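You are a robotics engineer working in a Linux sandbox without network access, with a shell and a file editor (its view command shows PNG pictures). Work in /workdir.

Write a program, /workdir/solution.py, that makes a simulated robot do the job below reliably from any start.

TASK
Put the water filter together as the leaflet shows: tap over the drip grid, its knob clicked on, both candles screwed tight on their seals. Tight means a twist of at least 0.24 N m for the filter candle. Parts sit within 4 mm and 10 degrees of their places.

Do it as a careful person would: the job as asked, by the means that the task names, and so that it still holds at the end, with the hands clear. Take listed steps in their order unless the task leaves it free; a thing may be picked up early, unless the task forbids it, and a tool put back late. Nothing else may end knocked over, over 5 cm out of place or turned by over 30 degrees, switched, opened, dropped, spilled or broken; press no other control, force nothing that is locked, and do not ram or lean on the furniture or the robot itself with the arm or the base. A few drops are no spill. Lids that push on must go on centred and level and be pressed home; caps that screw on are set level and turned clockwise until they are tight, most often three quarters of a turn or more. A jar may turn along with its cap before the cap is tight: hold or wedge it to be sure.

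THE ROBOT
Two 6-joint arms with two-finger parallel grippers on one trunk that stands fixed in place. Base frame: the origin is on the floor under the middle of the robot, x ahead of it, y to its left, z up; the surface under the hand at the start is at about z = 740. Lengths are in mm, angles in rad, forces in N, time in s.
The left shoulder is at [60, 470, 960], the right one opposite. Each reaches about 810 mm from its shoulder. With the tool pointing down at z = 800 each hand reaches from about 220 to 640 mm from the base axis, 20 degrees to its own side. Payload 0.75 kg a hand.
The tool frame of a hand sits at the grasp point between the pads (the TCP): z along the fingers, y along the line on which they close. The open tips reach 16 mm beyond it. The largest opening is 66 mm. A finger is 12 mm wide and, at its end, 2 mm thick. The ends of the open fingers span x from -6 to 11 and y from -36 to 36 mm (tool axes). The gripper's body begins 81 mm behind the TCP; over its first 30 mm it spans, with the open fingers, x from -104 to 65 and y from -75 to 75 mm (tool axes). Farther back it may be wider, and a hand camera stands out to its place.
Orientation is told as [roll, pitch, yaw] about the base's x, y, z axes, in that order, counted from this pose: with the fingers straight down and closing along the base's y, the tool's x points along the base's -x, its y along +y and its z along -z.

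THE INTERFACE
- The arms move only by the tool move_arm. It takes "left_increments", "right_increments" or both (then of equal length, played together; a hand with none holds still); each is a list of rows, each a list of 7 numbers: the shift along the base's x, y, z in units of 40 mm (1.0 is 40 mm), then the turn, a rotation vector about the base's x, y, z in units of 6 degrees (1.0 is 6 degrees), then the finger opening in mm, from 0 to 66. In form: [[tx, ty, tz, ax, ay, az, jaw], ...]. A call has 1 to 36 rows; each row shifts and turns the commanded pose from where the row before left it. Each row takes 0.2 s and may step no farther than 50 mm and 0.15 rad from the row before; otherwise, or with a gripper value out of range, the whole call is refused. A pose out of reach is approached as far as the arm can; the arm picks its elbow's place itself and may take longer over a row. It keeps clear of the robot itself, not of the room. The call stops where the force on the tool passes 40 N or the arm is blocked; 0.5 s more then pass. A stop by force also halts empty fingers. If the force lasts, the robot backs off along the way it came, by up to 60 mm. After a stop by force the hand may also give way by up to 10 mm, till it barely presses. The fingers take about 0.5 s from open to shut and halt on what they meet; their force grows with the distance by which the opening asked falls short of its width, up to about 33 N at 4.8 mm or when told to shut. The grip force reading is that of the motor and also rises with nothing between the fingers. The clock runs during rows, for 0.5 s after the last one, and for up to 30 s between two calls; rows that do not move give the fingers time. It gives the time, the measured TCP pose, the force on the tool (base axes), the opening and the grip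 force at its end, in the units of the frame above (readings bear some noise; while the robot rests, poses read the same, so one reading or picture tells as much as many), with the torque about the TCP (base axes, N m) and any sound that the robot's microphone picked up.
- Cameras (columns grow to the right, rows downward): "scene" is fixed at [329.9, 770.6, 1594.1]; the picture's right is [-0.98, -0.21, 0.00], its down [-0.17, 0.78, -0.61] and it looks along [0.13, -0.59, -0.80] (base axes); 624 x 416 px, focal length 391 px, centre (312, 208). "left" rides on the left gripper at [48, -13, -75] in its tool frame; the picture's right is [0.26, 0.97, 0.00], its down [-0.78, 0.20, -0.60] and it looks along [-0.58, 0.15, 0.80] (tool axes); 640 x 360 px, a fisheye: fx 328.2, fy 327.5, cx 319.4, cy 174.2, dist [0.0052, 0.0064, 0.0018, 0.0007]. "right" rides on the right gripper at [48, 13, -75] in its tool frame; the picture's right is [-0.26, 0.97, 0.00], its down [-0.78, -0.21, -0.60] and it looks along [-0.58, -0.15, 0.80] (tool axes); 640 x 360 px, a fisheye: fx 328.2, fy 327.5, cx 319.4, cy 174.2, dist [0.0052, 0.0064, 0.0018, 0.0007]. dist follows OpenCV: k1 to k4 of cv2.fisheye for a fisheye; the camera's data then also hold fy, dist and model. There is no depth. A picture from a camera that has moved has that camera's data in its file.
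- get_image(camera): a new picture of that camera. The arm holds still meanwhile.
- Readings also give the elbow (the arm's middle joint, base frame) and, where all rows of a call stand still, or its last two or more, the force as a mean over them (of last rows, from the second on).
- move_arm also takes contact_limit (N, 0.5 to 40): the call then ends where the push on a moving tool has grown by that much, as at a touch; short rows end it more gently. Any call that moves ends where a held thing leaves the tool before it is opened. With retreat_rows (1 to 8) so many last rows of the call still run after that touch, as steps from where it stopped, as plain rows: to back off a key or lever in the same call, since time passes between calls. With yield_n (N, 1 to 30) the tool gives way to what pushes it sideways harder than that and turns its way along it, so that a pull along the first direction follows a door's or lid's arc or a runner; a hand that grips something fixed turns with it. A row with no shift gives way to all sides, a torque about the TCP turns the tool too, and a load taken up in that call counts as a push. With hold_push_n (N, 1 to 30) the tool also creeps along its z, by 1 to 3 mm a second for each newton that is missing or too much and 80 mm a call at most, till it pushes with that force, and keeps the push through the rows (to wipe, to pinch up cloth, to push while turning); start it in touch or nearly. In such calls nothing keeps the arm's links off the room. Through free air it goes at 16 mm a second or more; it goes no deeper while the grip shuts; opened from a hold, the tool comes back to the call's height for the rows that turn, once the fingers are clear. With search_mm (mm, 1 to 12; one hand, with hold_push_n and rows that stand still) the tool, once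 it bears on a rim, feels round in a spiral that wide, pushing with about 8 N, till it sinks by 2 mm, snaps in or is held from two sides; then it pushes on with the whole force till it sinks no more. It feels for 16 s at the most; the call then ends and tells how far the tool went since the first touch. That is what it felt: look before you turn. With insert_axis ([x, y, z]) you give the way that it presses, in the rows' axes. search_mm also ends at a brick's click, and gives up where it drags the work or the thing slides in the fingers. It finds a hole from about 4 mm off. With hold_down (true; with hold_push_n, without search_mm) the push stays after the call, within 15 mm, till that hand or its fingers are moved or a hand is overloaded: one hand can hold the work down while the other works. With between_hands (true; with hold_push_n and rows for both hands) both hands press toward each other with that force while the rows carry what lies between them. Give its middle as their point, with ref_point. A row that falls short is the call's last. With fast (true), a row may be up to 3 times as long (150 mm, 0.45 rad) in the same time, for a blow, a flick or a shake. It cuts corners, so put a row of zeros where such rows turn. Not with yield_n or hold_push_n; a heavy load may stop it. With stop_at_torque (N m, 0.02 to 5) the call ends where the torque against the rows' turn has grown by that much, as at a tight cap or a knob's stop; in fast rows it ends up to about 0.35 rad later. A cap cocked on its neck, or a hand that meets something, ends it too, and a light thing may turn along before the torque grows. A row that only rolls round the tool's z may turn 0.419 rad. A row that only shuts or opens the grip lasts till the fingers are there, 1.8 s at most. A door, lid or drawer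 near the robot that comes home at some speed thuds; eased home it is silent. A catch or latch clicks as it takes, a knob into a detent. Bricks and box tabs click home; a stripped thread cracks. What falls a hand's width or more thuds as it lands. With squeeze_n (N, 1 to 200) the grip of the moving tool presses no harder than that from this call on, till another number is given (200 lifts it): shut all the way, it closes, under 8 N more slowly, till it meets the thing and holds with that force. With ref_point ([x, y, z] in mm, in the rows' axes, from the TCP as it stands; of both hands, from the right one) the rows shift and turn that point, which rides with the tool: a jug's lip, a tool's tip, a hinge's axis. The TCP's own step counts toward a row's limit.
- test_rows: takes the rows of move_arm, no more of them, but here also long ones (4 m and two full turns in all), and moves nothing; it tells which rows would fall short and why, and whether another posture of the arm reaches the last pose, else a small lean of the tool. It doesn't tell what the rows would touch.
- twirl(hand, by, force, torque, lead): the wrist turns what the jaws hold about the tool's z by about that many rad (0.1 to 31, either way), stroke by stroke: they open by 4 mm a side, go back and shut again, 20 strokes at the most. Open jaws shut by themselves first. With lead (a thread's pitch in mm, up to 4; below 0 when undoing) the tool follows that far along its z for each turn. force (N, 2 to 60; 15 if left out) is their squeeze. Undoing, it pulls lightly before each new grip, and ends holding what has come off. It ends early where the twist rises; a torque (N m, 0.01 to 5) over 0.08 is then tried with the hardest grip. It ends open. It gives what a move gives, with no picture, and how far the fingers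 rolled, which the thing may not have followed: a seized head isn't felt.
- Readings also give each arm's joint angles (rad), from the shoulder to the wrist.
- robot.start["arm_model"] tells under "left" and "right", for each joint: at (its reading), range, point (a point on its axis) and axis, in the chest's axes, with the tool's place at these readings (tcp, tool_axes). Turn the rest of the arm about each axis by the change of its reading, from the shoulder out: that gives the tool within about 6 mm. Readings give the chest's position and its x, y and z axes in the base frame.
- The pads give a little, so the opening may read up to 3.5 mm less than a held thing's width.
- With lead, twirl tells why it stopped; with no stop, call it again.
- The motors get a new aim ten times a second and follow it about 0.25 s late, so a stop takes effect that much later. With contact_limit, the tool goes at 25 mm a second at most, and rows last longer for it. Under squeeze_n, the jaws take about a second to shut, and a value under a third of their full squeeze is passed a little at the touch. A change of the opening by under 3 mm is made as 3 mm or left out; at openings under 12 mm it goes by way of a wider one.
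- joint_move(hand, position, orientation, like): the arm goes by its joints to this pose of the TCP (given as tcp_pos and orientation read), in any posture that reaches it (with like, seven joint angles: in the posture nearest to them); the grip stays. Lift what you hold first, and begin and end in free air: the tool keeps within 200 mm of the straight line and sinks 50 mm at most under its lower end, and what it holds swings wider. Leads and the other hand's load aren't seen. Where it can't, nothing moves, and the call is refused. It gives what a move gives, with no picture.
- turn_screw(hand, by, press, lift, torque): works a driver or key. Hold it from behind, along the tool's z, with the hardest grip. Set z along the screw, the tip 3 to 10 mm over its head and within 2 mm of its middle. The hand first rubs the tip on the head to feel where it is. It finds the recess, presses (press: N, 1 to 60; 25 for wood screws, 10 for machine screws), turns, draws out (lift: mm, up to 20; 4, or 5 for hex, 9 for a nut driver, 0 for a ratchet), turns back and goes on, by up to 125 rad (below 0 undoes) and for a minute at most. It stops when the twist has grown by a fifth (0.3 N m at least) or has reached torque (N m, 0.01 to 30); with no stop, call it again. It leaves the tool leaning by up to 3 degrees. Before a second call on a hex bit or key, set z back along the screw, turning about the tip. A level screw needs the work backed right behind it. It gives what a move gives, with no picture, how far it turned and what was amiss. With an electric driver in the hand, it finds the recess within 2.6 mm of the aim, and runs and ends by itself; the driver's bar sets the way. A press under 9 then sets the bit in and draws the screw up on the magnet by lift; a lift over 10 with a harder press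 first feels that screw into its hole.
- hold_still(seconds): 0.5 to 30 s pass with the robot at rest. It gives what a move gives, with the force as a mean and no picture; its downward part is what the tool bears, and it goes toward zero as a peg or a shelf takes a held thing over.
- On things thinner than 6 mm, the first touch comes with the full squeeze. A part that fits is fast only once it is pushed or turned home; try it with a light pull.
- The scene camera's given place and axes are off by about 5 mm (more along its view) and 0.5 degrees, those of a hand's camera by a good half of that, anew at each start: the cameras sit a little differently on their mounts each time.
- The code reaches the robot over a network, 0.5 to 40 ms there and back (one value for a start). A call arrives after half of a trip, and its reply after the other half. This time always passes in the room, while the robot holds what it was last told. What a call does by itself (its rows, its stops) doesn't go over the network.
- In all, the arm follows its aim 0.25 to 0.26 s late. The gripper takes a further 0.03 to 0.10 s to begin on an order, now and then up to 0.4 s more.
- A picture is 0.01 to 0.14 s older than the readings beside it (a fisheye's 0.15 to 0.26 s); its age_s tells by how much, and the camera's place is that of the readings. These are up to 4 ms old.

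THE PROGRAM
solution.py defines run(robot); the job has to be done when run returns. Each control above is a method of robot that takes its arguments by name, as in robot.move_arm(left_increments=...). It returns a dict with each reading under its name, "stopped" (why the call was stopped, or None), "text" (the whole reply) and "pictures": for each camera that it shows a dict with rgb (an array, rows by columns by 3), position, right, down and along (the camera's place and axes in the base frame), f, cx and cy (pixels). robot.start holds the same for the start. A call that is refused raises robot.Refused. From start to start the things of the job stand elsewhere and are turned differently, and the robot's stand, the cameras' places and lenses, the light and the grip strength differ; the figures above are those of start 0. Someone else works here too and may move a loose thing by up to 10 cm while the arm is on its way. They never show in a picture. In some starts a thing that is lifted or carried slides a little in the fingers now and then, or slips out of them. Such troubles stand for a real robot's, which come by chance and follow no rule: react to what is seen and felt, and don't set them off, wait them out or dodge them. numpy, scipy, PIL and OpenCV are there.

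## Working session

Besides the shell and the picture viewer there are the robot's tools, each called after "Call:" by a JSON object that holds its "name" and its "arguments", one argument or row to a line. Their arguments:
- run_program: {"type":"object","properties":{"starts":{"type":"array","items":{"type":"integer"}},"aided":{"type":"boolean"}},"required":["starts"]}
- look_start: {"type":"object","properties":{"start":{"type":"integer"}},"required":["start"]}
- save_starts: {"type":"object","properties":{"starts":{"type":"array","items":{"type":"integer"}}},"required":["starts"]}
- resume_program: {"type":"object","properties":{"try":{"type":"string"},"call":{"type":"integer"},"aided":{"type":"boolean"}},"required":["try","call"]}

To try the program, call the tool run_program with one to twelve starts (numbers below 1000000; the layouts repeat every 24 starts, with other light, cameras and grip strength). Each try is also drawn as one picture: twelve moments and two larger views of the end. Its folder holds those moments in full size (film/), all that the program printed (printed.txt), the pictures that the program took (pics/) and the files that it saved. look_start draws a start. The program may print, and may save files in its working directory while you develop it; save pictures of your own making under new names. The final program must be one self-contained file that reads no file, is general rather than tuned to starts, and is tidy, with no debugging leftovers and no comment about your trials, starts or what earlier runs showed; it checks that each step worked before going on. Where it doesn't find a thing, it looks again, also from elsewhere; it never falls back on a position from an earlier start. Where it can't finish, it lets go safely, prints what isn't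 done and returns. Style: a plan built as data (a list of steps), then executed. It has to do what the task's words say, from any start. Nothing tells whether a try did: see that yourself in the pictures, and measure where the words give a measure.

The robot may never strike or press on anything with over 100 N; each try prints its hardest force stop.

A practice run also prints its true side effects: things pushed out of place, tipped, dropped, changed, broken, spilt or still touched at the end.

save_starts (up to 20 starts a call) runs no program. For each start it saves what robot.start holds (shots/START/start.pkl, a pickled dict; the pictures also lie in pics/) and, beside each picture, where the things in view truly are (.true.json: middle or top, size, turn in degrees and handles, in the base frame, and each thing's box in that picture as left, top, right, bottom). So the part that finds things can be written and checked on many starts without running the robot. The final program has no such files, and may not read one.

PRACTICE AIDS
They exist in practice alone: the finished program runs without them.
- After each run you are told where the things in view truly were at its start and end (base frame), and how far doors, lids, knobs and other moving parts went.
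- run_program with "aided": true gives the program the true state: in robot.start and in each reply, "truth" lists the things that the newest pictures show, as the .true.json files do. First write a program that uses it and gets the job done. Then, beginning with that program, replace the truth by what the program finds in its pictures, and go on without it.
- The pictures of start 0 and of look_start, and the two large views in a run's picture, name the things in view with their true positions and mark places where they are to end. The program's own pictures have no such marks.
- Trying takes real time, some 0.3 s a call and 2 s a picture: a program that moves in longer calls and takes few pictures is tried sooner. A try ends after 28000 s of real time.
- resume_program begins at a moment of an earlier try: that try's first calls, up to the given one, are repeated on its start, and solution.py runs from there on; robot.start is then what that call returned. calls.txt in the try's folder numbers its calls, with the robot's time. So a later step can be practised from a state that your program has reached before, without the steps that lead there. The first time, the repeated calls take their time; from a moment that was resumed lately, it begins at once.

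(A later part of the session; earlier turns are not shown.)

Call:
{"name": "run_program", "arguments": {
  "starts": [2020,2021,2022,2023,2024,2025,2026,2027,2028,2029,2030,2031],
  "aided": true
}}

```text
start 2020: the program ran to its end; ended at 1198 s after 567 calls; force stops 0; side effects: none; picture: runs/037_start2020/film.png
truly, at the start (base frame, mm): filter stand middle [572.0, 76.0, 776.0], turned -88.0 degrees; drip grid middle [352.0, 203.0, 749.0], turned 108.0 degrees; tap tank middle [657.0, 322.0, 799.0], turned -90.0 degrees; stone cage middle [470.0, 241.0, 774.0], turned 53.0 degrees; middle dish middle [427.0, 506.0, 756.0], turned 94.0 degrees; carbon cartridge middle [691.0, 468.0, 765.0], turned 100.0 degrees; candle tank middle [667.0, -162.0, 788.0], turned -93.0 degrees; filter lid middle [439.0, -253.0, 762.0], turned 78.0 degrees; rubber seal middle [342.0, 125.0, 744.0], turned 66.0 degrees; rubber seal middle [390.0, -4.0, 744.0], turned 120.0 degrees; tap knob middle [454.0, 346.0, 749.0], turned 121.0 degrees; filter candle middle [434.0, -87.0, 776.0], turned 89.0 degrees; filter candle middle [623.0, -346.0, 776.0], turned 97.0 degrees
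truly, at the end (base frame, mm): filter stand middle [340.0, -130.0, 776.0], turned -91.0 degrees; drip grid middle [245.0, -128.0, 755.0], turned 88.0 degrees; tap tank middle [347.0, -131.0, 861.0], turned -91.0 degrees; stone cage middle [372.0, -132.0, 848.0], turned 40.0 degrees; middle dish middle [373.0, -132.0, 928.0], turned -101.0 degrees; carbon cartridge middle [372.0, -132.0, 909.0], turned 85.0 degrees; candle tank middle [372.0, -133.0, 983.0], turned -90.0 degrees; filter lid middle [372.0, -134.0, 1045.0], turned 78.0 degrees; rubber seal middle [372.0, -176.0, 951.0], turned 172.0 degrees; tap knob middle [245.0, -130.0, 859.0], turned 152.0 degrees; filter candle middle [372.0, -175.0, 992.0], turned 99.0 degrees; filter candle middle [372.0, -91.0, 992.0], turned 105.0 degrees
Trouble in 'draw the stand within reach of both hands': the lid is not where it was
The candle 1 is tight, at a twist of 0.47 N m.
The candle 2 is tight, at a twist of 0.49 N m.

start 2021: the program ran to its end; ended at 1148 s after 561 calls; force stops 0; side effects: none; picture: runs/037_start2021/film.png
truly, at the start (base frame, mm): filter stand middle [600.0, 89.0, 776.0], turned -83.0 degrees; drip grid middle [385.0, 89.0, 749.0], turned 81.0 degrees; tap tank middle [672.0, 323.0, 799.0], turned -90.0 degrees; stone cage middle [447.0, 312.0, 774.0], turned 87.0 degrees; middle dish middle [418.0, 501.0, 756.0], turned 92.0 degrees; carbon cartridge middle [692.0, 485.0, 765.0], turned 59.0 degrees; candle tank middle [672.0, -168.0, 788.0], turned -89.0 degrees; filter lid middle [436.0, -259.0, 762.0], turned 90.0 degrees; rubber seal middle [414.0, 1.0, 744.0], turned 86.0 degrees; rubber seal middle [343.0, -48.0, 744.0], turned 92.0 degrees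; tap knob middle [364.0, 311.0, 749.0], turned 118.0 degrees; filter candle middle [445.0, -93.0, 776.0], turned 61.0 degrees; filter candle middle [582.0, -340.0, 776.0], turned 80.0 degrees
truly, at the end (base frame, mm): filter stand middle [337.0, -129.0, 776.0], turned -83.0 degrees; drip grid middle [243.0, -141.0, 755.0], turned 105.0 degrees; tap tank middle [346.0, -127.0, 861.0], turned -83.0 degrees; stone cage middle [372.0, -124.0, 848.0], turned 86.0 degrees; middle dish middle [372.0, -123.0, 928.0], turned -73.0 degrees; carbon cartridge middle [372.0, -122.0, 909.0], turned 45.0 degrees; candle tank middle [371.0, -123.0, 983.0], turned -83.0 degrees; filter lid middle [372.0, -123.0, 1045.0], turned 91.0 degrees; rubber seal middle [377.0, -164.0, 951.0], turned 165.0 degrees; tap knob middle [245.0, -141.0, 859.0], turned 161.0 degrees; filter candle middle [377.0, -165.0, 992.0], turned 71.0 degrees; filter candle middle [366.0, -82.0, 992.0], turned 86.0 degrees
The candle 1 is tight, at a twist of 0.51 N m.
The candle 2 is tight, at a twist of 0.60 N m.

start 2022: the program ran to its end; ended at 1304 s after 627 calls; force stops 0; side effects: none; picture: runs/037_start2022/film.png
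truly, at the start (base frame, mm): filter stand middle [594.0, 121.0, 776.0], turned -86.0 degrees; drip grid middle [350.0, 179.0, 749.0], turned 86.0 degrees; tap tank middle [657.0, 340.0, 799.0], turned -87.0 degrees; stone cage middle [479.0, 344.0, 774.0], turned 88.0 degrees; middle dish middle [403.0, 494.0, 756.0], turned 93.0 degrees; carbon cartridge middle [731.0, 506.0, 765.0], turned 71.0 degrees; candle tank middle [671.0, -130.0, 788.0], turned -87.0 degrees; filter lid middle [403.0, -276.0, 762.0], turned 87.0 degrees; rubber seal middle [408.0, 36.0, 744.0], turned 55.0 degrees; rubber seal middle [382.0, -84.0, 744.0], turned 95.0 degrees; tap knob middle [415.0, 330.0, 749.0], turned 121.0 degrees; filter candle middle [481.0, -55.0, 776.0], turned 96.0 degrees; filter candle middle [612.0, -297.0, 776.0], turned 126.0 degrees
truly, at the end (base frame, mm): filter stand middle [344.0, -133.0, 776.0], turned -88.0 degrees; drip grid middle [250.0, -136.0, 755.0], turned 110.0 degrees; tap tank middle [352.0, -133.0, 861.0], turned -88.0 degrees; stone cage middle [378.0, -133.0, 848.0], turned 58.0 degrees; middle dish middle [378.0, -131.0, 928.0], turned -103.0 degrees; carbon cartridge middle [378.0, -132.0, 909.0], turned 40.0 degrees; candle tank middle [377.0, -131.0, 983.0], turned -90.0 degrees; filter lid middle [377.0, -132.0, 1045.0], turned 86.0 degrees; rubber seal middle [377.0, -174.0, 951.0], turned 153.0 degrees; tap knob middle [250.0, -137.0, 859.0], turned 165.0 degrees; filter candle middle [376.0, -173.0, 992.0], turned 101.0 degrees; filter candle middle [377.0, -89.0, 992.0], turned 115.0 degrees
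The candle 1 is tight, at a twist of 0.50 N m.
The candle 2 is tight, at a twist of 0.50 N m.

start 2023: the program ran to its end; ended at 1274 s after 607 calls; force stops 0; side effects: none; picture: runs/037_start2023/film.png
truly, at the start (base frame, mm): filter stand middle [585.0, 80.0, 776.0], turned -92.0 degrees; drip grid middle [375.0, 216.0, 749.0], turned 83.0 degrees; tap tank middle [654.0, 339.0, 799.0], turned -91.0 degrees; stone cage middle [487.0, 239.0, 774.0], turned 96.0 degrees; middle dish middle [418.0, 444.0, 756.0], turned 89.0 degrees; carbon cartridge middle [645.0, 489.0, 765.0], turned 89.0 degrees; candle tank middle [669.0, -167.0, 788.0], turned -88.0 degrees; filter lid middle [435.0, -291.0, 762.0], turned 105.0 degrees; rubber seal middle [372.0, 53.0, 744.0], turned 79.0 degrees; rubber seal middle [369.0, -66.0, 744.0], turned 73.0 degrees; tap knob middle [349.0, 302.0, 749.0], turned 83.0 degrees; filter candle middle [484.0, -74.0, 776.0], turned 96.0 degrees; filter candle middle [642.0, -311.0, 776.0], turned 91.0 degrees
truly, at the end (base frame, mm): filter stand middle [348.0, -129.0, 776.0], turned -93.0 degrees; drip grid middle [254.0, -122.0, 755.0], turned 97.0 degrees; tap tank middle [356.0, -129.0, 861.0], turned -91.0 degrees; stone cage middle [383.0, -129.0, 848.0], turned 83.0 degrees; middle dish middle [382.0, -129.0, 928.0], turned -67.0 degrees; carbon cartridge middle [383.0, -128.0, 909.0], turned 88.0 degrees; candle tank middle [383.0, -130.0, 983.0], turned -90.0 degrees; filter lid middle [384.0, -131.0, 1045.0], turned 105.0 degrees; rubber seal middle [382.0, -172.0, 951.0], turned -39.0 degrees; tap knob middle [254.0, -127.0, 859.0], turned 144.0 degrees; filter candle middle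 [382.0, -88.0, 992.0], turned 107.0 degrees; filter candle middle [383.0, -172.0, 992.0], turned 137.0 degrees
Trouble in 'hang the cartridge in the dish': the cartridge is not where it was
The candle 1 is tight, at a twist of 0.57 N m.
The candle 2 is tight, at a twist of 0.53 N m.

start 2024: the program ran to its end; ended at 1220 s after 593 calls; force stops 0; side effects: none; picture: runs/037_start2024/film.png
truly, at the start (base frame, mm): filter stand middle [567.0, 77.0, 776.0], turned -79.0 degrees; drip grid middle [365.0, 104.0, 749.0], turned 63.0 degrees; tap tank middle [664.0, 365.0, 799.0], turned -88.0 degrees; stone cage middle [457.0, 294.0, 774.0], turned 94.0 degrees; middle dish middle [434.0, 454.0, 756.0], turned 85.0 degrees; carbon cartridge middle [725.0, 524.0, 765.0], turned 81.0 degrees; candle tank middle [682.0, -160.0, 788.0], turned -89.0 degrees; filter lid middle [438.0, -295.0, 762.0], turned 94.0 degrees; rubber seal middle [345.0, 25.0, 744.0], turned 82.0 degrees; rubber seal middle [337.0, -75.0, 744.0], turned 99.0 degrees; tap knob middle [363.0, 182.0, 749.0], turned 85.0 degrees; filter candle middle [465.0, -113.0, 776.0], turned 84.0 degrees; filter candle middle [603.0, -337.0, 776.0], turned 109.0 degrees
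truly, at the end (base frame, mm): filter stand middle [341.0, -143.0, 776.0], turned -79.0 degrees; drip grid middle [249.0, -161.0, 755.0], turned 90.0 degrees; tap tank middle [349.0, -140.0, 861.0], turned -79.0 degrees; stone cage middle [374.0, -136.0, 848.0], turned 95.0 degrees; middle dish middle [373.0, -135.0, 928.0], turned -82.0 degrees; carbon cartridge middle [373.0, -136.0, 909.0], turned -11.0 degrees; candle tank middle [373.0, -135.0, 983.0], turned -80.0 degrees; filter lid middle [373.0, -135.0, 1045.0], turned 94.0 degrees; rubber seal middle [380.0, -176.0, 951.0], turned 174.0 degrees; tap knob middle [249.0, -159.0, 859.0], turned 129.0 degrees; filter candle middle [380.0, -176.0, 992.0], turned 107.0 degrees; filter candle middle [365.0, -94.0, 992.0], turned 115.0 degrees
The candle 1 is tight, at a twist of 0.47 N m.
The candle 2 is tight, at a twist of 0.46 N m.

start 2025: the program ran to its end; ended at 1175 s after 565 calls; force stops 0; side effects: none; picture: runs/037_start2025/film.png
truly, at the start (base frame, mm): filter stand middle [591.0, 91.0, 776.0], turned -80.0 degrees; drip grid middle [389.0, 165.0, 749.0], turned 110.0 degrees; tap tank middle [665.0, 315.0, 799.0], turned -91.0 degrees; stone cage middle [469.0, 282.0, 774.0], turned 73.0 degrees; middle dish middle [416.0, 447.0, 756.0], turned 92.0 degrees; carbon cartridge middle [600.0, 522.0, 765.0], turned 93.0 degrees; candle tank middle [678.0, -144.0, 788.0], turned -98.0 degrees; filter lid middle [441.0, -245.0, 762.0], turned 78.0 degrees; rubber seal middle [336.0, 42.0, 744.0], turned 64.0 degrees; rubber seal middle [370.0, -42.0, 744.0], turned 88.0 degrees; tap knob middle [337.0, 245.0, 749.0], turned 100.0 degrees; filter candle middle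 [460.0, -87.0, 776.0], turned 102.0 degrees; filter candle middle [602.0, -328.0, 776.0], turned 72.0 degrees
truly, at the end (base frame, mm): filter stand middle [351.0, -133.0, 776.0], turned -78.0 degrees; drip grid middle [258.0, -154.0, 755.0], turned 110.0 degrees; tap tank middle [357.0, -129.0, 861.0], turned -83.0 degrees; stone cage middle [382.0, -125.0, 848.0], turned 42.0 degrees; middle dish middle [382.0, -126.0, 928.0], turned -58.0 degrees; carbon cartridge middle [382.0, -125.0, 909.0], turned 92.0 degrees; candle tank middle [381.0, -126.0, 983.0], turned -79.0 degrees; filter lid middle [380.0, -125.0, 1045.0], turned 78.0 degrees; tap knob middle [256.0, -143.0, 859.0], turned 159.0 degrees; filter candle middle [389.0, -167.0, 992.0], turned 144.0 degrees; filter candle middle [372.0, -85.0, 992.0], turned 61.0 degrees
The candle 1 is tight, at a twist of 0.50 N m.
The candle 2 is tight, at a twist of 0.48 N m.

start 2026: the program ran to its end; ended at 1266 s after 608 calls; force stops 0; side effects: none; picture: runs/037_start2026/film.png
truly, at the start (base frame, mm): filter stand middle [587.0, 89.0, 776.0], turned -99.0 degrees; drip grid middle [379.0, 74.0, 749.0], turned 79.0 degrees; tap tank middle [668.0, 317.0, 799.0], turned -89.0 degrees; stone cage middle [467.0, 289.0, 774.0], turned 77.0 degrees; middle dish middle [429.0, 507.0, 756.0], turned 102.0 degrees; carbon cartridge middle [615.0, 515.0, 765.0], turned 97.0 degrees; candle tank middle [661.0, -147.0, 788.0], turned -101.0 degrees; filter lid middle [406.0, -227.0, 762.0], turned 92.0 degrees; rubber seal middle [348.0, -7.0, 744.0], turned 100.0 degrees; rubber seal middle [410.0, -20.0, 744.0], turned 99.0 degrees; tap knob middle [385.0, 216.0, 749.0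], turned 99.0 degrees; filter candle middle [479.0, -90.0, 776.0], turned 93.0 degrees; filter candle middle [604.0, -310.0, 776.0], turned 57.0 degrees
truly, at the end (base frame, mm): filter stand middle [354.0, -121.0, 776.0], turned -99.0 degrees; drip grid middle [261.0, -106.0, 755.0], turned 94.0 degrees; tap tank middle [361.0, -122.0, 861.0], turned -100.0 degrees; stone cage middle [386.0, -127.0, 848.0], turned 76.0 degrees; middle dish middle [385.0, -127.0, 928.0], turned -66.0 degrees; carbon cartridge middle [385.0, -127.0, 909.0], turned 95.0 degrees; candle tank middle [384.0, -127.0, 983.0], turned -95.0 degrees; filter lid middle [384.0, -128.0, 1045.0], turned 91.0 degrees; tap knob middle [260.0, -104.0, 859.0], turned 138.0 degrees; filter candle middle [380.0, -169.0, 992.0], turned 103.0 degrees; filter candle middle [388.0, -86.0, 992.0], turned 52.0 degrees
The candle 1 is tight, at a twist of 0.49 N m.
The candle 2 is tight, at a twist of 0.49 N m.

start 2027: the program ran to its end; ended at 1371 s after 523 calls; force stops 0; side effects: none; picture: runs/037_start2027/film.png
truly, at the start (base frame, mm): filter stand middle [564.0, 60.0, 776.0], turned -87.0 degrees; drip grid middle [370.0, 124.0, 749.0], turned 112.0 degrees; tap tank middle [668.0, 315.0, 799.0], turned -92.0 degrees; stone cage middle [475.0, 273.0, 774.0], turned 71.0 degrees; middle dish middle [421.0, 480.0, 756.0], turned 106.0 degrees; carbon cartridge middle [700.0, 522.0, 765.0], turned 111.0 degrees; candle tank middle [679.0, -154.0, 788.0], turned -94.0 degrees; filter lid middle [422.0, -261.0, 762.0], turned 91.0 degrees; rubber seal middle [352.0, 8.0, 744.0], turned 69.0 degrees; rubber seal middle [375.0, -100.0, 744.0], turned 62.0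 degrees; tap knob middle [384.0, 239.0, 749.0], turned 109.0 degrees; filter candle middle [450.0, -106.0, 776.0], turned 77.0 degrees; filter candle middle [574.0, -324.0, 776.0], turned 85.0 degrees
truly, at the end (base frame, mm): filter stand middle [343.0, -133.0, 776.0], turned -89.0 degrees; drip grid middle [248.0, -134.0, 755.0], turned 125.0 degrees; tap tank middle [466.0, 107.0, 813.0], turned -84.0 degrees; stone cage middle [329.0, 96.0, 774.0], turned 71.0 degrees; middle dish middle [421.0, 480.0, 756.0], turned 106.0 degrees; carbon cartridge middle [700.0, 522.0, 765.0], turned 111.0 degrees; candle tank middle [679.0, -154.0, 788.0], turned -94.0 degrees; filter lid middle [407.0, -367.0, 762.0], turned 91.0 degrees; rubber seal middle [362.0, -514.0, 744.0], turned 69.0 degrees; rubber seal middle [558.0, -425.0, 744.0], turned 48.0 degrees; tap knob middle [384.0, 239.0, 749.0], turned 109.0 degrees; filter candle middle [554.0, -237.0, 776.0], turned 78.0 degrees; filter candle middle [574.0, -324.0, 776.0], turned 85.0 degrees
Trouble in 'set the tap tank on the stand, its tap over the grid': the left hand was stopped in row 8 (left hand): the held thing left the tool; the commanded pose is now the measured one
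Trouble in 'set the tap tank on the stand, its tap over the grid': the left hand was stopped in row 18 (left hand): the held thing left the tool; the commanded pose is now the measured one
Trouble in 'set the tap tank on the stand, its tap over the grid': the tap tank cannot be found
Trouble in 'set the tap tank on the stand, its tap over the grid': the tap tank cannot be found
Trouble in 'set the tap tank on the stand, its tap over the grid': the tap tank cannot be found
Trouble in 'set the tap tank on the stand, its tap over the grid': the tap tank cannot be found
Not done from set the tap tank on the stand, its tap over the grid

start 2028: the program ran to its end; ended at 1260 s after 608 calls; force stops 0; side effects: none; picture: runs/037_start2028/film.png
truly, at the start (base frame, mm): filter stand middle [599.0, 105.0, 776.0], turned -76.0 degrees; drip grid middle [383.0, 177.0, 749.0], turned 90.0 degrees; tap tank middle [656.0, 337.0, 799.0], turned -93.0 degrees; stone cage middle [483.0, 319.0, 774.0], turned 71.0 degrees; middle dish middle [414.0, 503.0, 756.0], turned 90.0 degrees; carbon cartridge middle [622.0, 483.0, 765.0], turned 93.0 degrees; candle tank middle [664.0, -148.0, 788.0], turned -82.0 degrees; filter lid middle [444.0, -279.0, 762.0], turned 91.0 degrees; rubber seal middle [389.0, 75.0, 744.0], turned 76.0 degrees; rubber seal middle [367.0, -49.0, 744.0], turned 53.0 degrees; tap knob middle [399.0, 267.0, 749.0], turned 69.0 degrees; filter candle middle [471.0, -92.0, 776.0], turned 90.0 degrees; filter candle middle [581.0, -298.0, 776.0], turned 83.0 degrees
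truly, at the end (base frame, mm): filter stand middle [343.0, -141.0, 776.0], turned -80.0 degrees; drip grid middle [249.0, -157.0, 755.0], turned 81.0 degrees; tap tank middle [350.0, -138.0, 861.0], turned -81.0 degrees; stone cage middle [376.0, -135.0, 848.0], turned 41.0 degrees; middle dish middle [376.0, -133.0, 928.0], turned -106.0 degrees; carbon cartridge middle [376.0, -133.0, 909.0], turned 91.0 degrees; candle tank middle [375.0, -134.0, 983.0], turned -79.0 degrees; filter lid middle [375.0, -134.0, 1045.0], turned 91.0 degrees; rubber seal middle [384.0, -175.0, 951.0], turned -47.0 degrees; tap knob middle [249.0, -154.0, 859.0], turned 114.0 degrees; filter candle middle [383.0, -175.0, 992.0], turned 128.0 degrees; filter candle middle [367.0, -92.0, 992.0], turned 74.0 degrees
The candle 1 is tight, at a twist of 0.47 N m.
The candle 2 is tight, at a twist of 0.52 N m.

start 2029: the program ran to its end; ended at 1258 s after 606 calls; force stops 0; side effects: none; picture: runs/037_start2029/film.png
truly, at the start (base frame, mm): filter stand middle [617.0, 102.0, 776.0], turned -99.0 degrees; drip grid middle [353.0, 116.0, 749.0], turned 92.0 degrees; tap tank middle [656.0, 336.0, 799.0], turned -91.0 degrees; stone cage middle [486.0, 289.0, 774.0], turned 115.0 degrees; middle dish middle [401.0, 457.0, 756.0], turned 89.0 degrees; carbon cartridge middle [559.0, 527.0, 765.0], turned 101.0 degrees; candle tank middle [679.0, -158.0, 788.0], turned -94.0 degrees; filter lid middle [445.0, -287.0, 762.0], turned 98.0 degrees; rubber seal middle [368.0, 29.0, 744.0], turned 76.0 degrees; rubber seal middle [395.0, -49.0, 744.0], turned 119.0 degrees; tap knob middle [357.0, 221.0, 749.0], turned 59.0 degrees; filter candle middle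 [480.0, -92.0, 776.0], turned 107.0 degrees; filter candle middle [599.0, -314.0, 776.0], turned 75.0 degrees
truly, at the end (base frame, mm): filter stand middle [338.0, -126.0, 776.0], turned -96.0 degrees; drip grid middle [244.0, -116.0, 755.0], turned 88.0 degrees; tap tank middle [346.0, -125.0, 861.0], turned -96.0 degrees; stone cage middle [372.0, -128.0, 848.0], turned 86.0 degrees; middle dish middle [372.0, -127.0, 928.0], turned -61.0 degrees; carbon cartridge middle [372.0, -126.0, 909.0], turned 100.0 degrees; candle tank middle [371.0, -126.0, 983.0], turned -93.0 degrees; filter lid middle [371.0, -125.0, 1045.0], turned 98.0 degrees; rubber seal middle [373.0, -84.0, 951.0], turned 91.0 degrees; rubber seal middle [369.0, -167.0, 951.0], turned -164.0 degrees; tap knob middle [245.0, -114.0, 859.0], turned 106.0 degrees; filter candle middle [369.0, -168.0, 992.0], turned 115.0 degrees; filter candle middle [374.0, -84.0, 992.0], turned 69.0 degrees
Trouble in 'click the knob on the tap': the knob is not where it was
The candle 1 is tight, at a twist of 0.50 N m.
The candle 2 is tight, at a twist of 0.48 N m.

start 2030: the program ran to its end; ended at 1626 s after 760 calls; force stops 0; side effects: none; picture: runs/037_start2030/film.png
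truly, at the start (base frame, mm): filter stand middle [561.0, 289.0, 776.0], turned -87.0 degrees; drip grid middle [349.0, 234.0, 749.0], turned 91.0 degrees; tap tank middle [599.0, 495.0, 799.0], turned -90.0 degrees; stone cage middle [397.0, 438.0, 774.0], turned 88.0 degrees; middle dish middle [373.0, 602.0, 756.0], turned 79.0 degrees; carbon cartridge middle [556.0, 672.0, 765.0], turned 108.0 degrees; candle tank middle [616.0, 67.0, 788.0], turned -96.0 degrees; filter lid middle [366.0, -146.0, 762.0], turned 100.0 degrees; rubber seal middle [340.0, 143.0, 744.0], turned 81.0 degrees; rubber seal middle [358.0, 5.0, 744.0], turned 105.0 degrees; tap knob middle [392.0, 315.0, 749.0], turned 115.0 degrees; filter candle middle [466.0, 105.0, 776.0], turned 96.0 degrees; filter candle middle [671.0, -157.0, 776.0], turned 62.0 degrees
truly, at the end (base frame, mm): filter stand middle [338.0, -136.0, 776.0], turned -86.0 degrees; drip grid middle [244.0, -142.0, 755.0], turned 119.0 degrees; tap tank middle [347.0, -135.0, 861.0], turned -85.0 degrees; stone cage middle [374.0, -133.0, 848.0], turned 57.0 degrees; middle dish middle [374.0, -132.0, 928.0], turned -145.0 degrees; candle tank middle [374.0, -132.0, 983.0], turned -86.0 degrees; filter lid middle [374.0, -133.0, 1045.0], turned 99.0 degrees; tap knob middle [246.0, -145.0, 859.0], turned 160.0 degrees; filter candle middle [371.0, -90.0, 992.0], turned 77.0 degrees; washed cover middle [360.0, -845.0, 764.0], turned 90.0 degrees
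Trouble in 'draw the stand within reach of both hands': the candle 1 is not where it was
Trouble in 'draw the stand within reach of both hands': the candle 2 is not where it was
Trouble in 'draw the stand within reach of both hands': the candle tank is not where it was
The candle 1 is tight, at a twist of 0.50 N m.
The candle 2 is tight, at a twist of 0.46 N m.

start 2031: the program ran to its end; ended at 1198 s after 578 calls; force stops 0; side effects: none; picture: runs/037_start2031/film.png
truly, at the start (base frame, mm): filter stand middle [595.0, 118.0, 776.0], turned -99.0 degrees; drip grid middle [377.0, 170.0, 749.0], turned 119.0 degrees; tap tank middle [653.0, 343.0, 799.0], turned -88.0 degrees; stone cage middle [485.0, 298.0, 774.0], turned 87.0 degrees; middle dish middle [427.0, 469.0, 756.0], turned 94.0 degrees; carbon cartridge middle [635.0, 491.0, 765.0], turned 72.0 degrees; candle tank middle [643.0, -158.0, 788.0], turned -87.0 degrees; filter lid middle [404.0, -241.0, 762.0], turned 93.0 degrees; rubber seal middle [344.0, 61.0, 744.0], turned 51.0 degrees; rubber seal middle [376.0, -85.0, 744.0], turned 57.0 degrees; tap knob middle [418.0, 243.0, 749.0], turned 100.0 degrees; filter candle middle [482.0, -64.0, 776.0], turned 57.0 degrees; filter candle middle [637.0, -325.0, 776.0], turned 59.0 degrees
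truly, at the end (base frame, mm): filter stand middle [346.0, -126.0, 776.0], turned -102.0 degrees; drip grid middle [255.0, -106.0, 755.0], turned 132.0 degrees; tap tank middle [353.0, -127.0, 861.0], turned -103.0 degrees; stone cage middle [378.0, -133.0, 848.0], turned 68.0 degrees; middle dish middle [377.0, -133.0, 928.0], turned -69.0 degrees; carbon cartridge middle [377.0, -133.0, 909.0], turned 72.0 degrees; candle tank middle [376.0, -134.0, 983.0], turned -102.0 degrees; filter lid middle [376.0, -134.0, 1045.0], turned 90.0 degrees; rubber seal middle [367.0, -175.0, 951.0], turned 95.0 degrees; tap knob middle [254.0, -104.0, 859.0], turned 110.0 degrees; filter candle middle [368.0, -175.0, 992.0], turned 63.0 degrees; filter candle middle [385.0, -93.0, 992.0], turned 48.0 degrees
The candle 1 is tight, at a twist of 0.51 N m.
The candle 2 is tight, at a twist of 0.49 N m.
```

```bash
cd /workdir; ls runs | tail -30; ls runs/037_start2027; tail -60 runs/037_start2027/dev.txt
```

```text
032_start321
032_start322
032_start323
033_start312
034_start316
035_start316
036_start1000
036_start1001
036_start1002
036_start1003
036_start1004
036_start1005
036_start1006
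036_start1007
036_start1008
036_start1009
036_start1010
036_start1011
037_start2020
037_start2021
037_start2022
037_start2023
037_start2024
037_start2025
037_start2026
037_start2027
037_start2028
037_start2029
037_start2030
037_start2031
calls.txt
dev.txt
film
film.png
pics
printed.txt
snap
solution.py
state
1790 #491   look231 left [-0.   0.4 -0.4] [1. 2. 0.] 
1792 #492   look232 s [-0.  0. -0.] [-0. -0. -0.] stand:36/0.65 m0.0 e4.0,-0.1,0.5 y0.1
1798 #492 SEARCH 0 7 6s ['tap tank'] 
1803 #493   mv l 12 [ 283  590 1011] err [-0.2  0.5 -0.2] [-2  1  0 -1  0  1] F [2 1 1] w 66.0  
1805 #494   look233 left [-0.  -0.1 -0.6] [-1.  2. -1.] stand:7/0.45 m0.0 e4.0,-0.1,0.5 y0.1
1807 #495   look234 s [-0.  0.  0.] [-0.  0.  0.] stand:66/0.62 m0.0 e4.0,-0.1,0.5 y0.1
1812 #495 SEARCH 0 7 5s ['tap tank'] 
1817 #496   mv l 15 [ 198  698 1010] err [ 0.   2.1 -1.4] [-4 10 -4  0 -1 -3] F [ 3  4 -1] w 66.0  
1820 #498   mv r 18 [ 364  -21 1002] err [ 1.4 -0.1  2.2] [-2 -1 -5 -1  1  0] F [4 5 1] w 66.0  
1822 #499   look235 right [-0.1 -0.1  0. ] [-1.  0.  0.] stand:338/0.55 m0.0 e4.0,-0.1,0.5 y0.1
1825 #500   look236 s [-0.  0.  0.] [ 0. -0. -0.] stand:100/0.61/a12 m0.0 e4.0,-0.1,0.5 y0.1; grid:11/0.71 m0.0 e4.1,-0.8,0.1
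1829 #500 SEARCH 0 7 5s ['tap tank'] 
1833 #501   mv r 10 [ 439 -112  967] err [-0.8 -0.6 -2.9] [1 4 2 0 3 0] F [1 2 0] w 66.0  
1836 #502   look237 right [ 0.3 -0.3 -0.2] [-1.  1. -1.] stand:154/0.46 m0.0 e4.0,-0.1,0.5 y0.1
1838 #503   look238 s [ 0.  0. -0.] [-0. -0. -0.] stand:100/0.61/a12 m0.0 e4.0,-0.1,0.5 y0.1; grid:11/0.71 m0.0 e4.1,-0.8,0.1
1843 #503 SEARCH 0 7 5s ['tap tank'] 
1847 #504   mv r 12 [ 327 -316 1002] err [-0.4 -0.6  1.2] [-1 -7  4  0 -3 -1] F [ 0  0 -1] w 66.0  
1849 #505   look239 right [-0.2  0.1 -0.1] [0. 1. 1.] stand:29/0.66 m0.0 e4.0,-0.1,0.5 y0.1
1851 #506   look240 s [ 0.  0. -0.] [-0.  0. -0.] stand:100/0.63/a13 m0.0 e4.0,-0.1,0.5 y0.1; grid:11/0.71 m0.0 e4.1,-0.8,0.1
1855 #506 SEARCH 0 7 4s ['tap tank'] 
1855 #506 RUMMAGE tap tank
1860 #507   mv r 14 [ 321 -167 1016] err [-0.1  0.5  0.2] [ 2  2 -3 -3  3 -2] F [2 2 1] w 66.0  
1862 #508   look241 right [ 0.3 -0.   0.1] [ 0. -2.  1.] stand:339/0.52 m0.0 e4.0,-0.1,0.5 y0.1
1862 #508 FOUND_IN_SEAT tap tank right <<run_path>.View object at 0x7f5d83dbc2d0>
1862 #508   look242 right [ 0. -0. -0.] [-0.  0.  0.] tap tank:344/0.13 m0.0 e-110.9,-242.3,48.3 y6.9 t0.0/8; stand:324/0.52 m0.0 e4.0,-0.1,0.5 y0.1
1863 #508   look243 right [ 0. -0. -0.] [0. 0. 0.] tap tank:344/0.13 m0.0 e-110.9,-242.3,48.3 y6.9 t0.0/8; stand:323/0.52 m0.0 e4.0,-0.1,0.5 y0.1
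1863 #508 SEARCH 60 1 0s ['tap tank'] 
1866 #509   mv r 14 [ 323 -472 1010] err [-0.6 -0.2  1.5] [ 0 -7  1 -1  0 -1] F [ 0 -1  1] w 66.0  
1870 #511   mv l 28 [293 -25 979] err [-0.3 -0.4  0.1] [ 1  2 -3  0  3  1] F [ 0 -1  0] w 66.0  
1873 #512   look244 left [ 0.5 -0.1  0.8] [-3. -2.  0.] stand:288/0.59 m0.0 e4.0,-0.1,0.5 y0.1; grid:7/0.61 m0.0 e4.1,-0.8,0.1
1873 #512 FOUND_IN_SEAT tap tank left <<run_path>.View object at 0x7f5d83dbd5d0>
1873 #512   look245 left [-0. -0. -0.] [ 0. -0. -0.] tap tank:389/0.17 m0.0 e-110.9,-242.3,48.3 y6.9 t0.0/8; stand:273/0.58 m0.0 e4.0,-0.1,0.5 y0.1; grid:7/0.62 m0.0 e4.1,-0.8,0.1
1874 #512   look246 left [-0. -0. -0.] [ 0. -0. -0.] tap tank:389/0.19 m0.0 e-110.9,-242.3,48.3 y6.9 t0.0/8; stand:273/0.58 m0.0 e4.0,-0.1,0.5 y0.1; grid:7/0.62 m0.0 e4.1,-0.7,0.1
1874 #512 SEARCH 60 2 0s ['tap tank'] 
1878 #513   mv l 28 [ 197  696 1008] err [-0.7  0.1  0.1] [-2 -4  4 -1 -4 -5] F [-2 -2 -1] w 66.0  
1881 #515   mv r 15 [ 313 -134 1016] err [-0.2 -1.6  0.9] [-1 -3  2 -1  4  0] F [1 2 3] w 66.0  
1883 #516   look247 right [0.2 0.  0.3] [ 1. -1.  1.] stand:324/0.55 m0.0 e4.0,-0.1,0.5 y0.1
1883 #516 FOUND_IN_SEAT tap tank right <<run_path>.View object at 0x7f5d83dbe1d0>
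1883 #516   look248 right [ 0. -0.  0.] [-0.  0.  0.] tap tank:322/0.14 m0.0 e-110.9,-242.3,48.3 y6.9 t0.0/8; stand:309/0.55 m0.0 e4.0,-0.1,0.5 y0.1
1884 #516   look249 right [ 0. -0.  0.] [0. 0. 0.] tap tank:322/0.14 m0.0 e-110.9,-242.3,48.3 y6.9 t0.0/8; stand:308/0.55 m0.0 e4.0,-0.1,0.5 y0.1
1884 #516 SEARCH 60 3 1s ['tap tank'] 
1884 #516 PRINT Trouble in 'set the tap tank on the stand, its tap over the grid': the tap tank cannot be found
1884 #516 STAND_DOWN
1884 #516 EMPTY_HANDS
1890 #520   mv r 9 [ 313 -135 1087] err [ 1.   1.4 -1.2] [ 1  7 -5 -1  0  0] F [4 6 3] w 66.0  
1893 #521   mv r 15 [ 324 -473 1010] err [-1.4  0.   1. ] [-3 -8  3  4  1 -5] F [-4  0 -3] w 66.0  
1893 #522 PRINT Not done from set the tap tank on the stand, its tap over the grid
1894 #523    TRUE filter stand [343.0, -133.0, 776.0] -89.0 0 [740.0, 812.0]
1894 #523    TRUE drip grid [248.0, -134.0, 755.0] 125.0 0 [746.0, 764.0]
1894 #523    TRUE tap tank [466.0, 107.0, 813.0] -84.0 8 [738.0, 888.0]
1894 #523    TRUE stone cage [329.0, 96.0, 774.0] 71.0 0 [740.0, 808.0]
1894 #523    TRUE middle dish [421.0, 480.0, 756.0] 106.0 0 [740.0, 772.0]
1894 #523    TRUE carbon cartridge [700.0, 522.0, 765.0] 111.0 0 [740.0, 791.0]
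1894 #523    TRUE candle tank [679.0, -154.0, 788.0] -94.0 0 [740.0, 836.0]
1894 #523    TRUE filter lid [407.0, -367.0, 762.0] 91.0 0 [740.0, 785.0]
1894 #523    TRUE rubber seal [362.0, -514.0, 744.0] 69.0 0 [740.0, 749.0]
1894 #523    TRUE rubber seal [558.0, -425.0, 744.0] 48.0 0 [740.0, 749.0]
1894 #523    TRUE tap knob [384.0, 239.0, 749.0] 109.0 0 [740.0, 757.0]
1894 #523    TRUE filter candle [554.0, -237.0, 776.0] 78.0 0 [740.0, 812.0]
1894 #523    TRUE filter candle [574.0, -324.0, 776.0] 85.0 0 [740.0, 812.0]
```

```bash
cd /workdir; wc -l src/*; cat dev/mk.sh; cat src/j_job.py
```

```text
    87 src/a_geom.py
    95 src/b_shapes.py
   269 src/c_vision.py
   165 src/d_arm.py
   297 src/e_world.py
   181 src/f_find.py
   253 src/g_plan.py
   184 src/g_room.py
   229 src/h_moves.py
   231 src/i_skills.py
   292 src/j_job.py
  2283 total
#!/bin/bash
cd /workdir; cat src/[a-z]_*.py > solution.py; [ -n "$1" ] && cat dev/harness.py "$@" >> solution.py; python3 -m py_compile solution.py && wc -l solution.py


# ---------------------------------------------------------------- the job

PITCH, STROKE = 3.0, 5.6
SCREWING_GRIP, SCREWING_PRESS = 68.0, 10.0
RISING, TIGHT = 0.2, 0.43
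MOST_ASKEW = 0.15


class Job(Handler):
    """The steps of the plan. Each can be begun again after a trouble."""

    # ---- preparing the table

    def shift_first(self, parts):
        """Shifts one of these parts to a better place; tells whether there was one."""
        part, move = self.room.next_move(parts)
        if part:
            self.use(move.grasp.hand)
            self.carry(part, move)
        return bool(part)

    def make_room(self):
        for _ in range(24):
            if not self.shift_first(self.room.misplaced()):
                break
        if any(self.room.in_lane(part) for part in self.room.loose()):
            raise Trouble("the way of the stand is not clear")

    def draw_stand(self):
        for _ in range(6):
            self.make_room()
            if np.linalg.norm(self.room.work_spot().p - self.world.pose("stand").p) < 12:
                self.study("stand", other_than(BUILDER))
                self.room.drawn = True
                return
            grasp, spot = self.room.next_pull()
            self.use(grasp.hand)
            self.drag(grasp, spot)
        raise Trouble("the stand does not come to the work spot")

    # ---- fitting a part

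    def fetch(self, part):
        """Takes a part up in a way that serves for its seat; tells the way that it is to face there."""
        for _ in range(4):
            move = self.room.way_to_seat(part, self.world.pose(part))
            if move.cost < HANDY + 2 or not self.shift_first([part]) and move.grasp:
                self.use(move.grasp.hand)
                self.pick(part, move.grasp)
                return move.target.R
        raise Trouble(f"the {part} cannot be brought within reach")

    def insert(self, part):
        """Fetches a part and lowers it into its seat; tells the hand that still holds it."""
        facing = self.fetch(part)
        hand, seat = self.world.holder[part], SEATS[part]
        for _ in range(3):
            self.offer(part, facing)
            self.lower(part, facing)
            if self.misfit(part)[1] < seat.drop + 5:
                return hand
            self.back_off(hand, 15)
        raise Trouble(f"the {part} does not go in")

    def leave(self, part):
        """Lets a part go in its seat, and draws the hand back."""
        world, hand, seat = self.world, self.world.holder[part], SEATS[part]
        self.let_go(hand)
        pose = world.pose(part)
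        place = Pose([*pose.p[:2], self.seat_of(part)[2] + seat.rest], about_z(pose.yaw))
        world.put(part, place, spread(1.5, 2.5, 0.02, 0.04), on=seat.on)
        if kind_of(part) == "seal":
            self.tuck(part, hand)
        self.back_off(hand, 80 if kind_of(part) in ("seal", "cage") else 45)
        return hand

    def askew(self, part):
        """By how much a part is turned from the nearest way that it may face."""
        turned = self.world.pose(part).yaw - self.world.pose("stand").yaw
        return min((wrap(turned - yaw) for yaw in SEATS[part].yaws or [turned]), key=abs)

    def fault(self, part):
        """How badly a part sits; below 1 it is well in its seat."""
        cocked, (beside, above) = self.world.pose(part).tilt * RADIUS[kind_of(part)], self.misfit(part)
        return max(beside / 4.5, (above - SEATS[part].rest) / 3.5, cocked / 1.6, abs(self.askew(part)) / 0.2)

    def accept(self, part):
        """Notes a part as fitted, level in its seat."""
        world, seat, pose = self.world, SEATS[part], self.world.pose(part)
        yaw = pose.yaw
        if seat.yaws:
            yaw += np.pi * (abs(wrap(yaw - world.pose("stand").yaw - seat.yaws[0])) > np.pi / 2)
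        place = Pose([*pose.p[:2], self.seat_of(part)[2] + seat.rest], about_z(yaw))
        world.put(part, place, spread(0.6, 0 if seat.rest else 0.3, 0.001, 0.01), on=seat.on)
        self.room.fitted.append(part)

    def fit(self, part):
        for bearable in (1.0, 1.2, 1.5, 2.0):
            if self.fault(part) > 1:
                self.insert(part)
                self.study(part, self.leave(part))
            if self.fault(part) < bearable:
                return self.accept(part)
        raise Trouble(f"the {part} does not sit well")

    def square_up(self, part, bearable):
        """Measures anew which way a fitted vessel faces, and turns it true if it is askew by more than is bearable."""
        for limit in (bearable, bearable, bearable, MOST_ASKEW):
            self.world.loosen_together(self.room.stack_on("stand"), spread(0.7, 0, 0, 0.05))
            self.study("tap tank", BUILDER)
            if abs(self.askew(part)) <= limit:
                return
            self.twist(part, BUILDER, -self.askew(part))
        raise Trouble(f"the {part} does not face the right way")

    def click_on(self, part):
        """Sets the knob on its stem and presses it until it clicks, while the other hand holds the tank down."""
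        hand, tank = self.insert(part), SEATS[part].on
        arm, helper = self.arms[hand], other_than(hand)
        self.take_rim(tank, helper, self.world.pose(tank).yaw + np.pi)
        self.push_down(helper, 9)
        arm.heard = ""
        for force in (17, 23, 30):
            if not arm.heard:
                self.push_down(hand, force)
        if not arm.heard:
            raise Trouble(f"the {part} does not click")
        self.unsettle()
        self.leave(part)
        self.accept(part)
        self.let_go(helper)
        self.back_off(helper)
        self.unsettle()
        self.look(hand)
        self.look(helper)

    # ---- screwing a candle down

    def wound_back(self, part, height=0.0):
        """The upright pose of the builder's tool round a candle, turned as far back as a stroke needs."""
        tool = Pose(self.world.pose(part).p, tool_axes(0.0)).up(SCREWING_GRIP + height)
        return tool @ Pose(R=about_z(SIDES[BUILDER] * joints_for(BUILDER, tool)[5] - STROKE / 2))

    def stroke(self, part):
        """Turns a gripped candle, in ever smaller steps as it nears its seal; tells the twist, if it came tight."""
        arm, turned, twists = self.arms[BUILDER], 0.0, [0.0]
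        while turned < STROKE - 0.01:
            to_go = self.misfit(part)[1] * 2 * np.pi / PITCH
            step = max(0.08, 0.4 * (to_go - 1.2)) if to_go < 12 else STROKE
            step = min(STROKE - turned, 0.04 if twists[-1] > RISING else step)
            stopped = arm.roll(step)
            turned += step
            self.world.value[part] = self.world.value[part].up(-step * PITCH / (2 * np.pi))
            if stopped or not self.grips(BUILDER, part):
                raise Trouble(f"the {part} cannot be turned")
            twists.append(arm.torque[2])
            if twists[-1] > TIGHT or min(twists[-3:]) > TIGHT - 0.1:
                return twists[-1]
        return None

    def see_dragged(self, part):
        """Looks how far the vessels have been dragged round by a candle."""
        world = self.world
        self.unsettle()
        world.loosen_together([part] + [p for p in self.room.stack_on("stand") if p != part], spread(0, 0, 0, 0.05))
        world.loosen_together(self.room.stack_on(SEATS[part].on), spread(0, 0, 0, 0.04))
        world.fit(world.take(BUILDER))

    def tighten(self, part):
        world, hand, arm = self.world, BUILDER, self.arms[BUILDER]
        self.use(hand)
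        arm.jaw = 60.0
        self.travel(hand, self.wound_back(part, 30))
        world.fit(world.take(hand))
        self.settle(hand, self.wound_back(part, 24), 1.2, tries=2)
        self.slide(hand, self.wound_back(part), step=6)
        for _ in range(6):
            self.settle(hand, self.wound_back(part), 1.3, tries=2)
            arm.grip(0, squeeze_n=200)
            self.push_down(hand, SCREWING_PRESS)
            twist = self.stroke(part)
            arm.relax(56)
            if twist:
                break
            arm.roll(-STROKE)
            self.see_dragged(part)
        self.back_off(hand, 50)
        world.loosen(part, spread(0, 1.5, 0, 0))
        self.see_dragged(part)
        if not twist or self.misfit(part)[1] > 3.5:
            raise Trouble(f"the {part} does not come tight on its seal")
        print(f"The {part} is tight, at a twist of {twist:.2f} N m.")

    # ---- troubles

    def empty_hands(self):
        """Sets down what the hands hold, or notes that it is lost, and draws them back."""
        for arm in self.arms.values():
            arm.relax(arm.jaw)
        for hand in SIDES:
            part = self.world.held_by(hand)
            if part and not self.grips(hand, part):
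                self.world.put_down(part, self.world.pose(part), 10)
                self.doubted.add(part)
            if not self.world.held_by(hand) and not self.rests(hand):
                self.let_go(hand)
                self.back_off(hand, 70)
        for hand in SIDES:
            if part := self.world.held_by(hand):
                self.use(hand)
                self.bear(hand, PINCHES[kind_of(part)].weight)
                self.set_down(part, self.room.spare_place(part), wary=False)

    def take_stock(self):
        """Looks over the table, and seeks the loose parts that are not where they were."""
        self.look("scene")
        movable = self.room.loose() + ["stand"] * ("tap tank" not in self.room.fitted)
        lost = [part for part in movable if part in self.doubted or part not in self.world.parts]
        if "stand" in lost:
            self.world.forget(self.room.fitted)
        self.seek(lost)
        if "stand" in lost:
            self.reckon_grid()
        for part in self.room.loose():
            self.right(part)

    def withdraw(self):
        for hand in SIDES:
            self.rest(hand)

    def carry_out(self, step):
        """Does a step, and begins it again after a trouble; tells the trouble that made it give up, if any."""
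        trouble, self.missed = None, set()
        for _ in range(TRIES):
            try:
                if trouble:
                    self.empty_hands()
                    self.withdraw()
                if self.room.table:
                    self.take_stock()
                if trouble and self.room.drawn:
                    self.study(self.room.vessels()[-1], BUILDER)
                return step.action(self, *step.arguments)
            except (Trouble, self.robot.Refused) as error:
                trouble = error
                print(f"Trouble in '{step.text}': {error}")
        return trouble

    def stand_down(self):
        for action in (self.empty_hands, self.withdraw):
            try:
                action()
            except (Trouble, self.robot.Refused) as error:
                print(f"Trouble in standing down: {error}")


Step = namedtuple("Step", "text action arguments", defaults=((),))
TRIES = 6
PLAN = [
    Step("find the parts", Job.survey),
    Step("lay the drip grid in the tray", Job.fit, ["grid"]),
    Step("draw the stand within reach of both hands", Job.draw_stand),
    Step("set the tap tank on the stand, its tap over the grid", Job.fit, ["tap tank"]),
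    Step("see that the tap is over the grid", Job.square_up, ["tap tank", 0.08]),
    Step("click the knob on the tap", Job.click_on, ["knob"]),
    Step("turn the tap true over the grid", Job.square_up, ["tap tank", 0.045]),
    Step("set the stone cage in the tap tank", Job.fit, ["cage"]),
    Step("set the middle dish on the tap tank", Job.fit, ["dish"]),
    Step("hang the cartridge in the dish", Job.fit, ["cartridge"]),
    Step("set the candle tank on the dish", Job.fit, ["candle tank"]),
    Step("put a seal on the first stud", Job.fit, ["seal 1"]),
    Step("put a seal on the second stud", Job.fit, ["seal 2"]),
    Step("set a candle on the first stud", Job.fit, ["candle 1"]),
    Step("screw the first candle tight", Job.tighten, ["candle 1"]),
    Step("set a candle on the second stud", Job.fit, ["candle 2"]),
    Step("screw the second candle tight", Job.tighten, ["candle 2"]),
    Step("turn the candle tank true", Job.square_up, ["candle tank", 0.075]),
    Step("put the lid on", Job.fit, ["lid"]),
    Step("take the hands away", Job.withdraw),
]


def run(robot):
    job = Job(robot)
    for k, step in enumerate(PLAN):
        if job.carry_out(step):
            job.stand_down()
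            print("Not done: " + "; ".join(later.text for later in PLAN[k:]) + ".")
            return
    print("The water filter is put together.")
```

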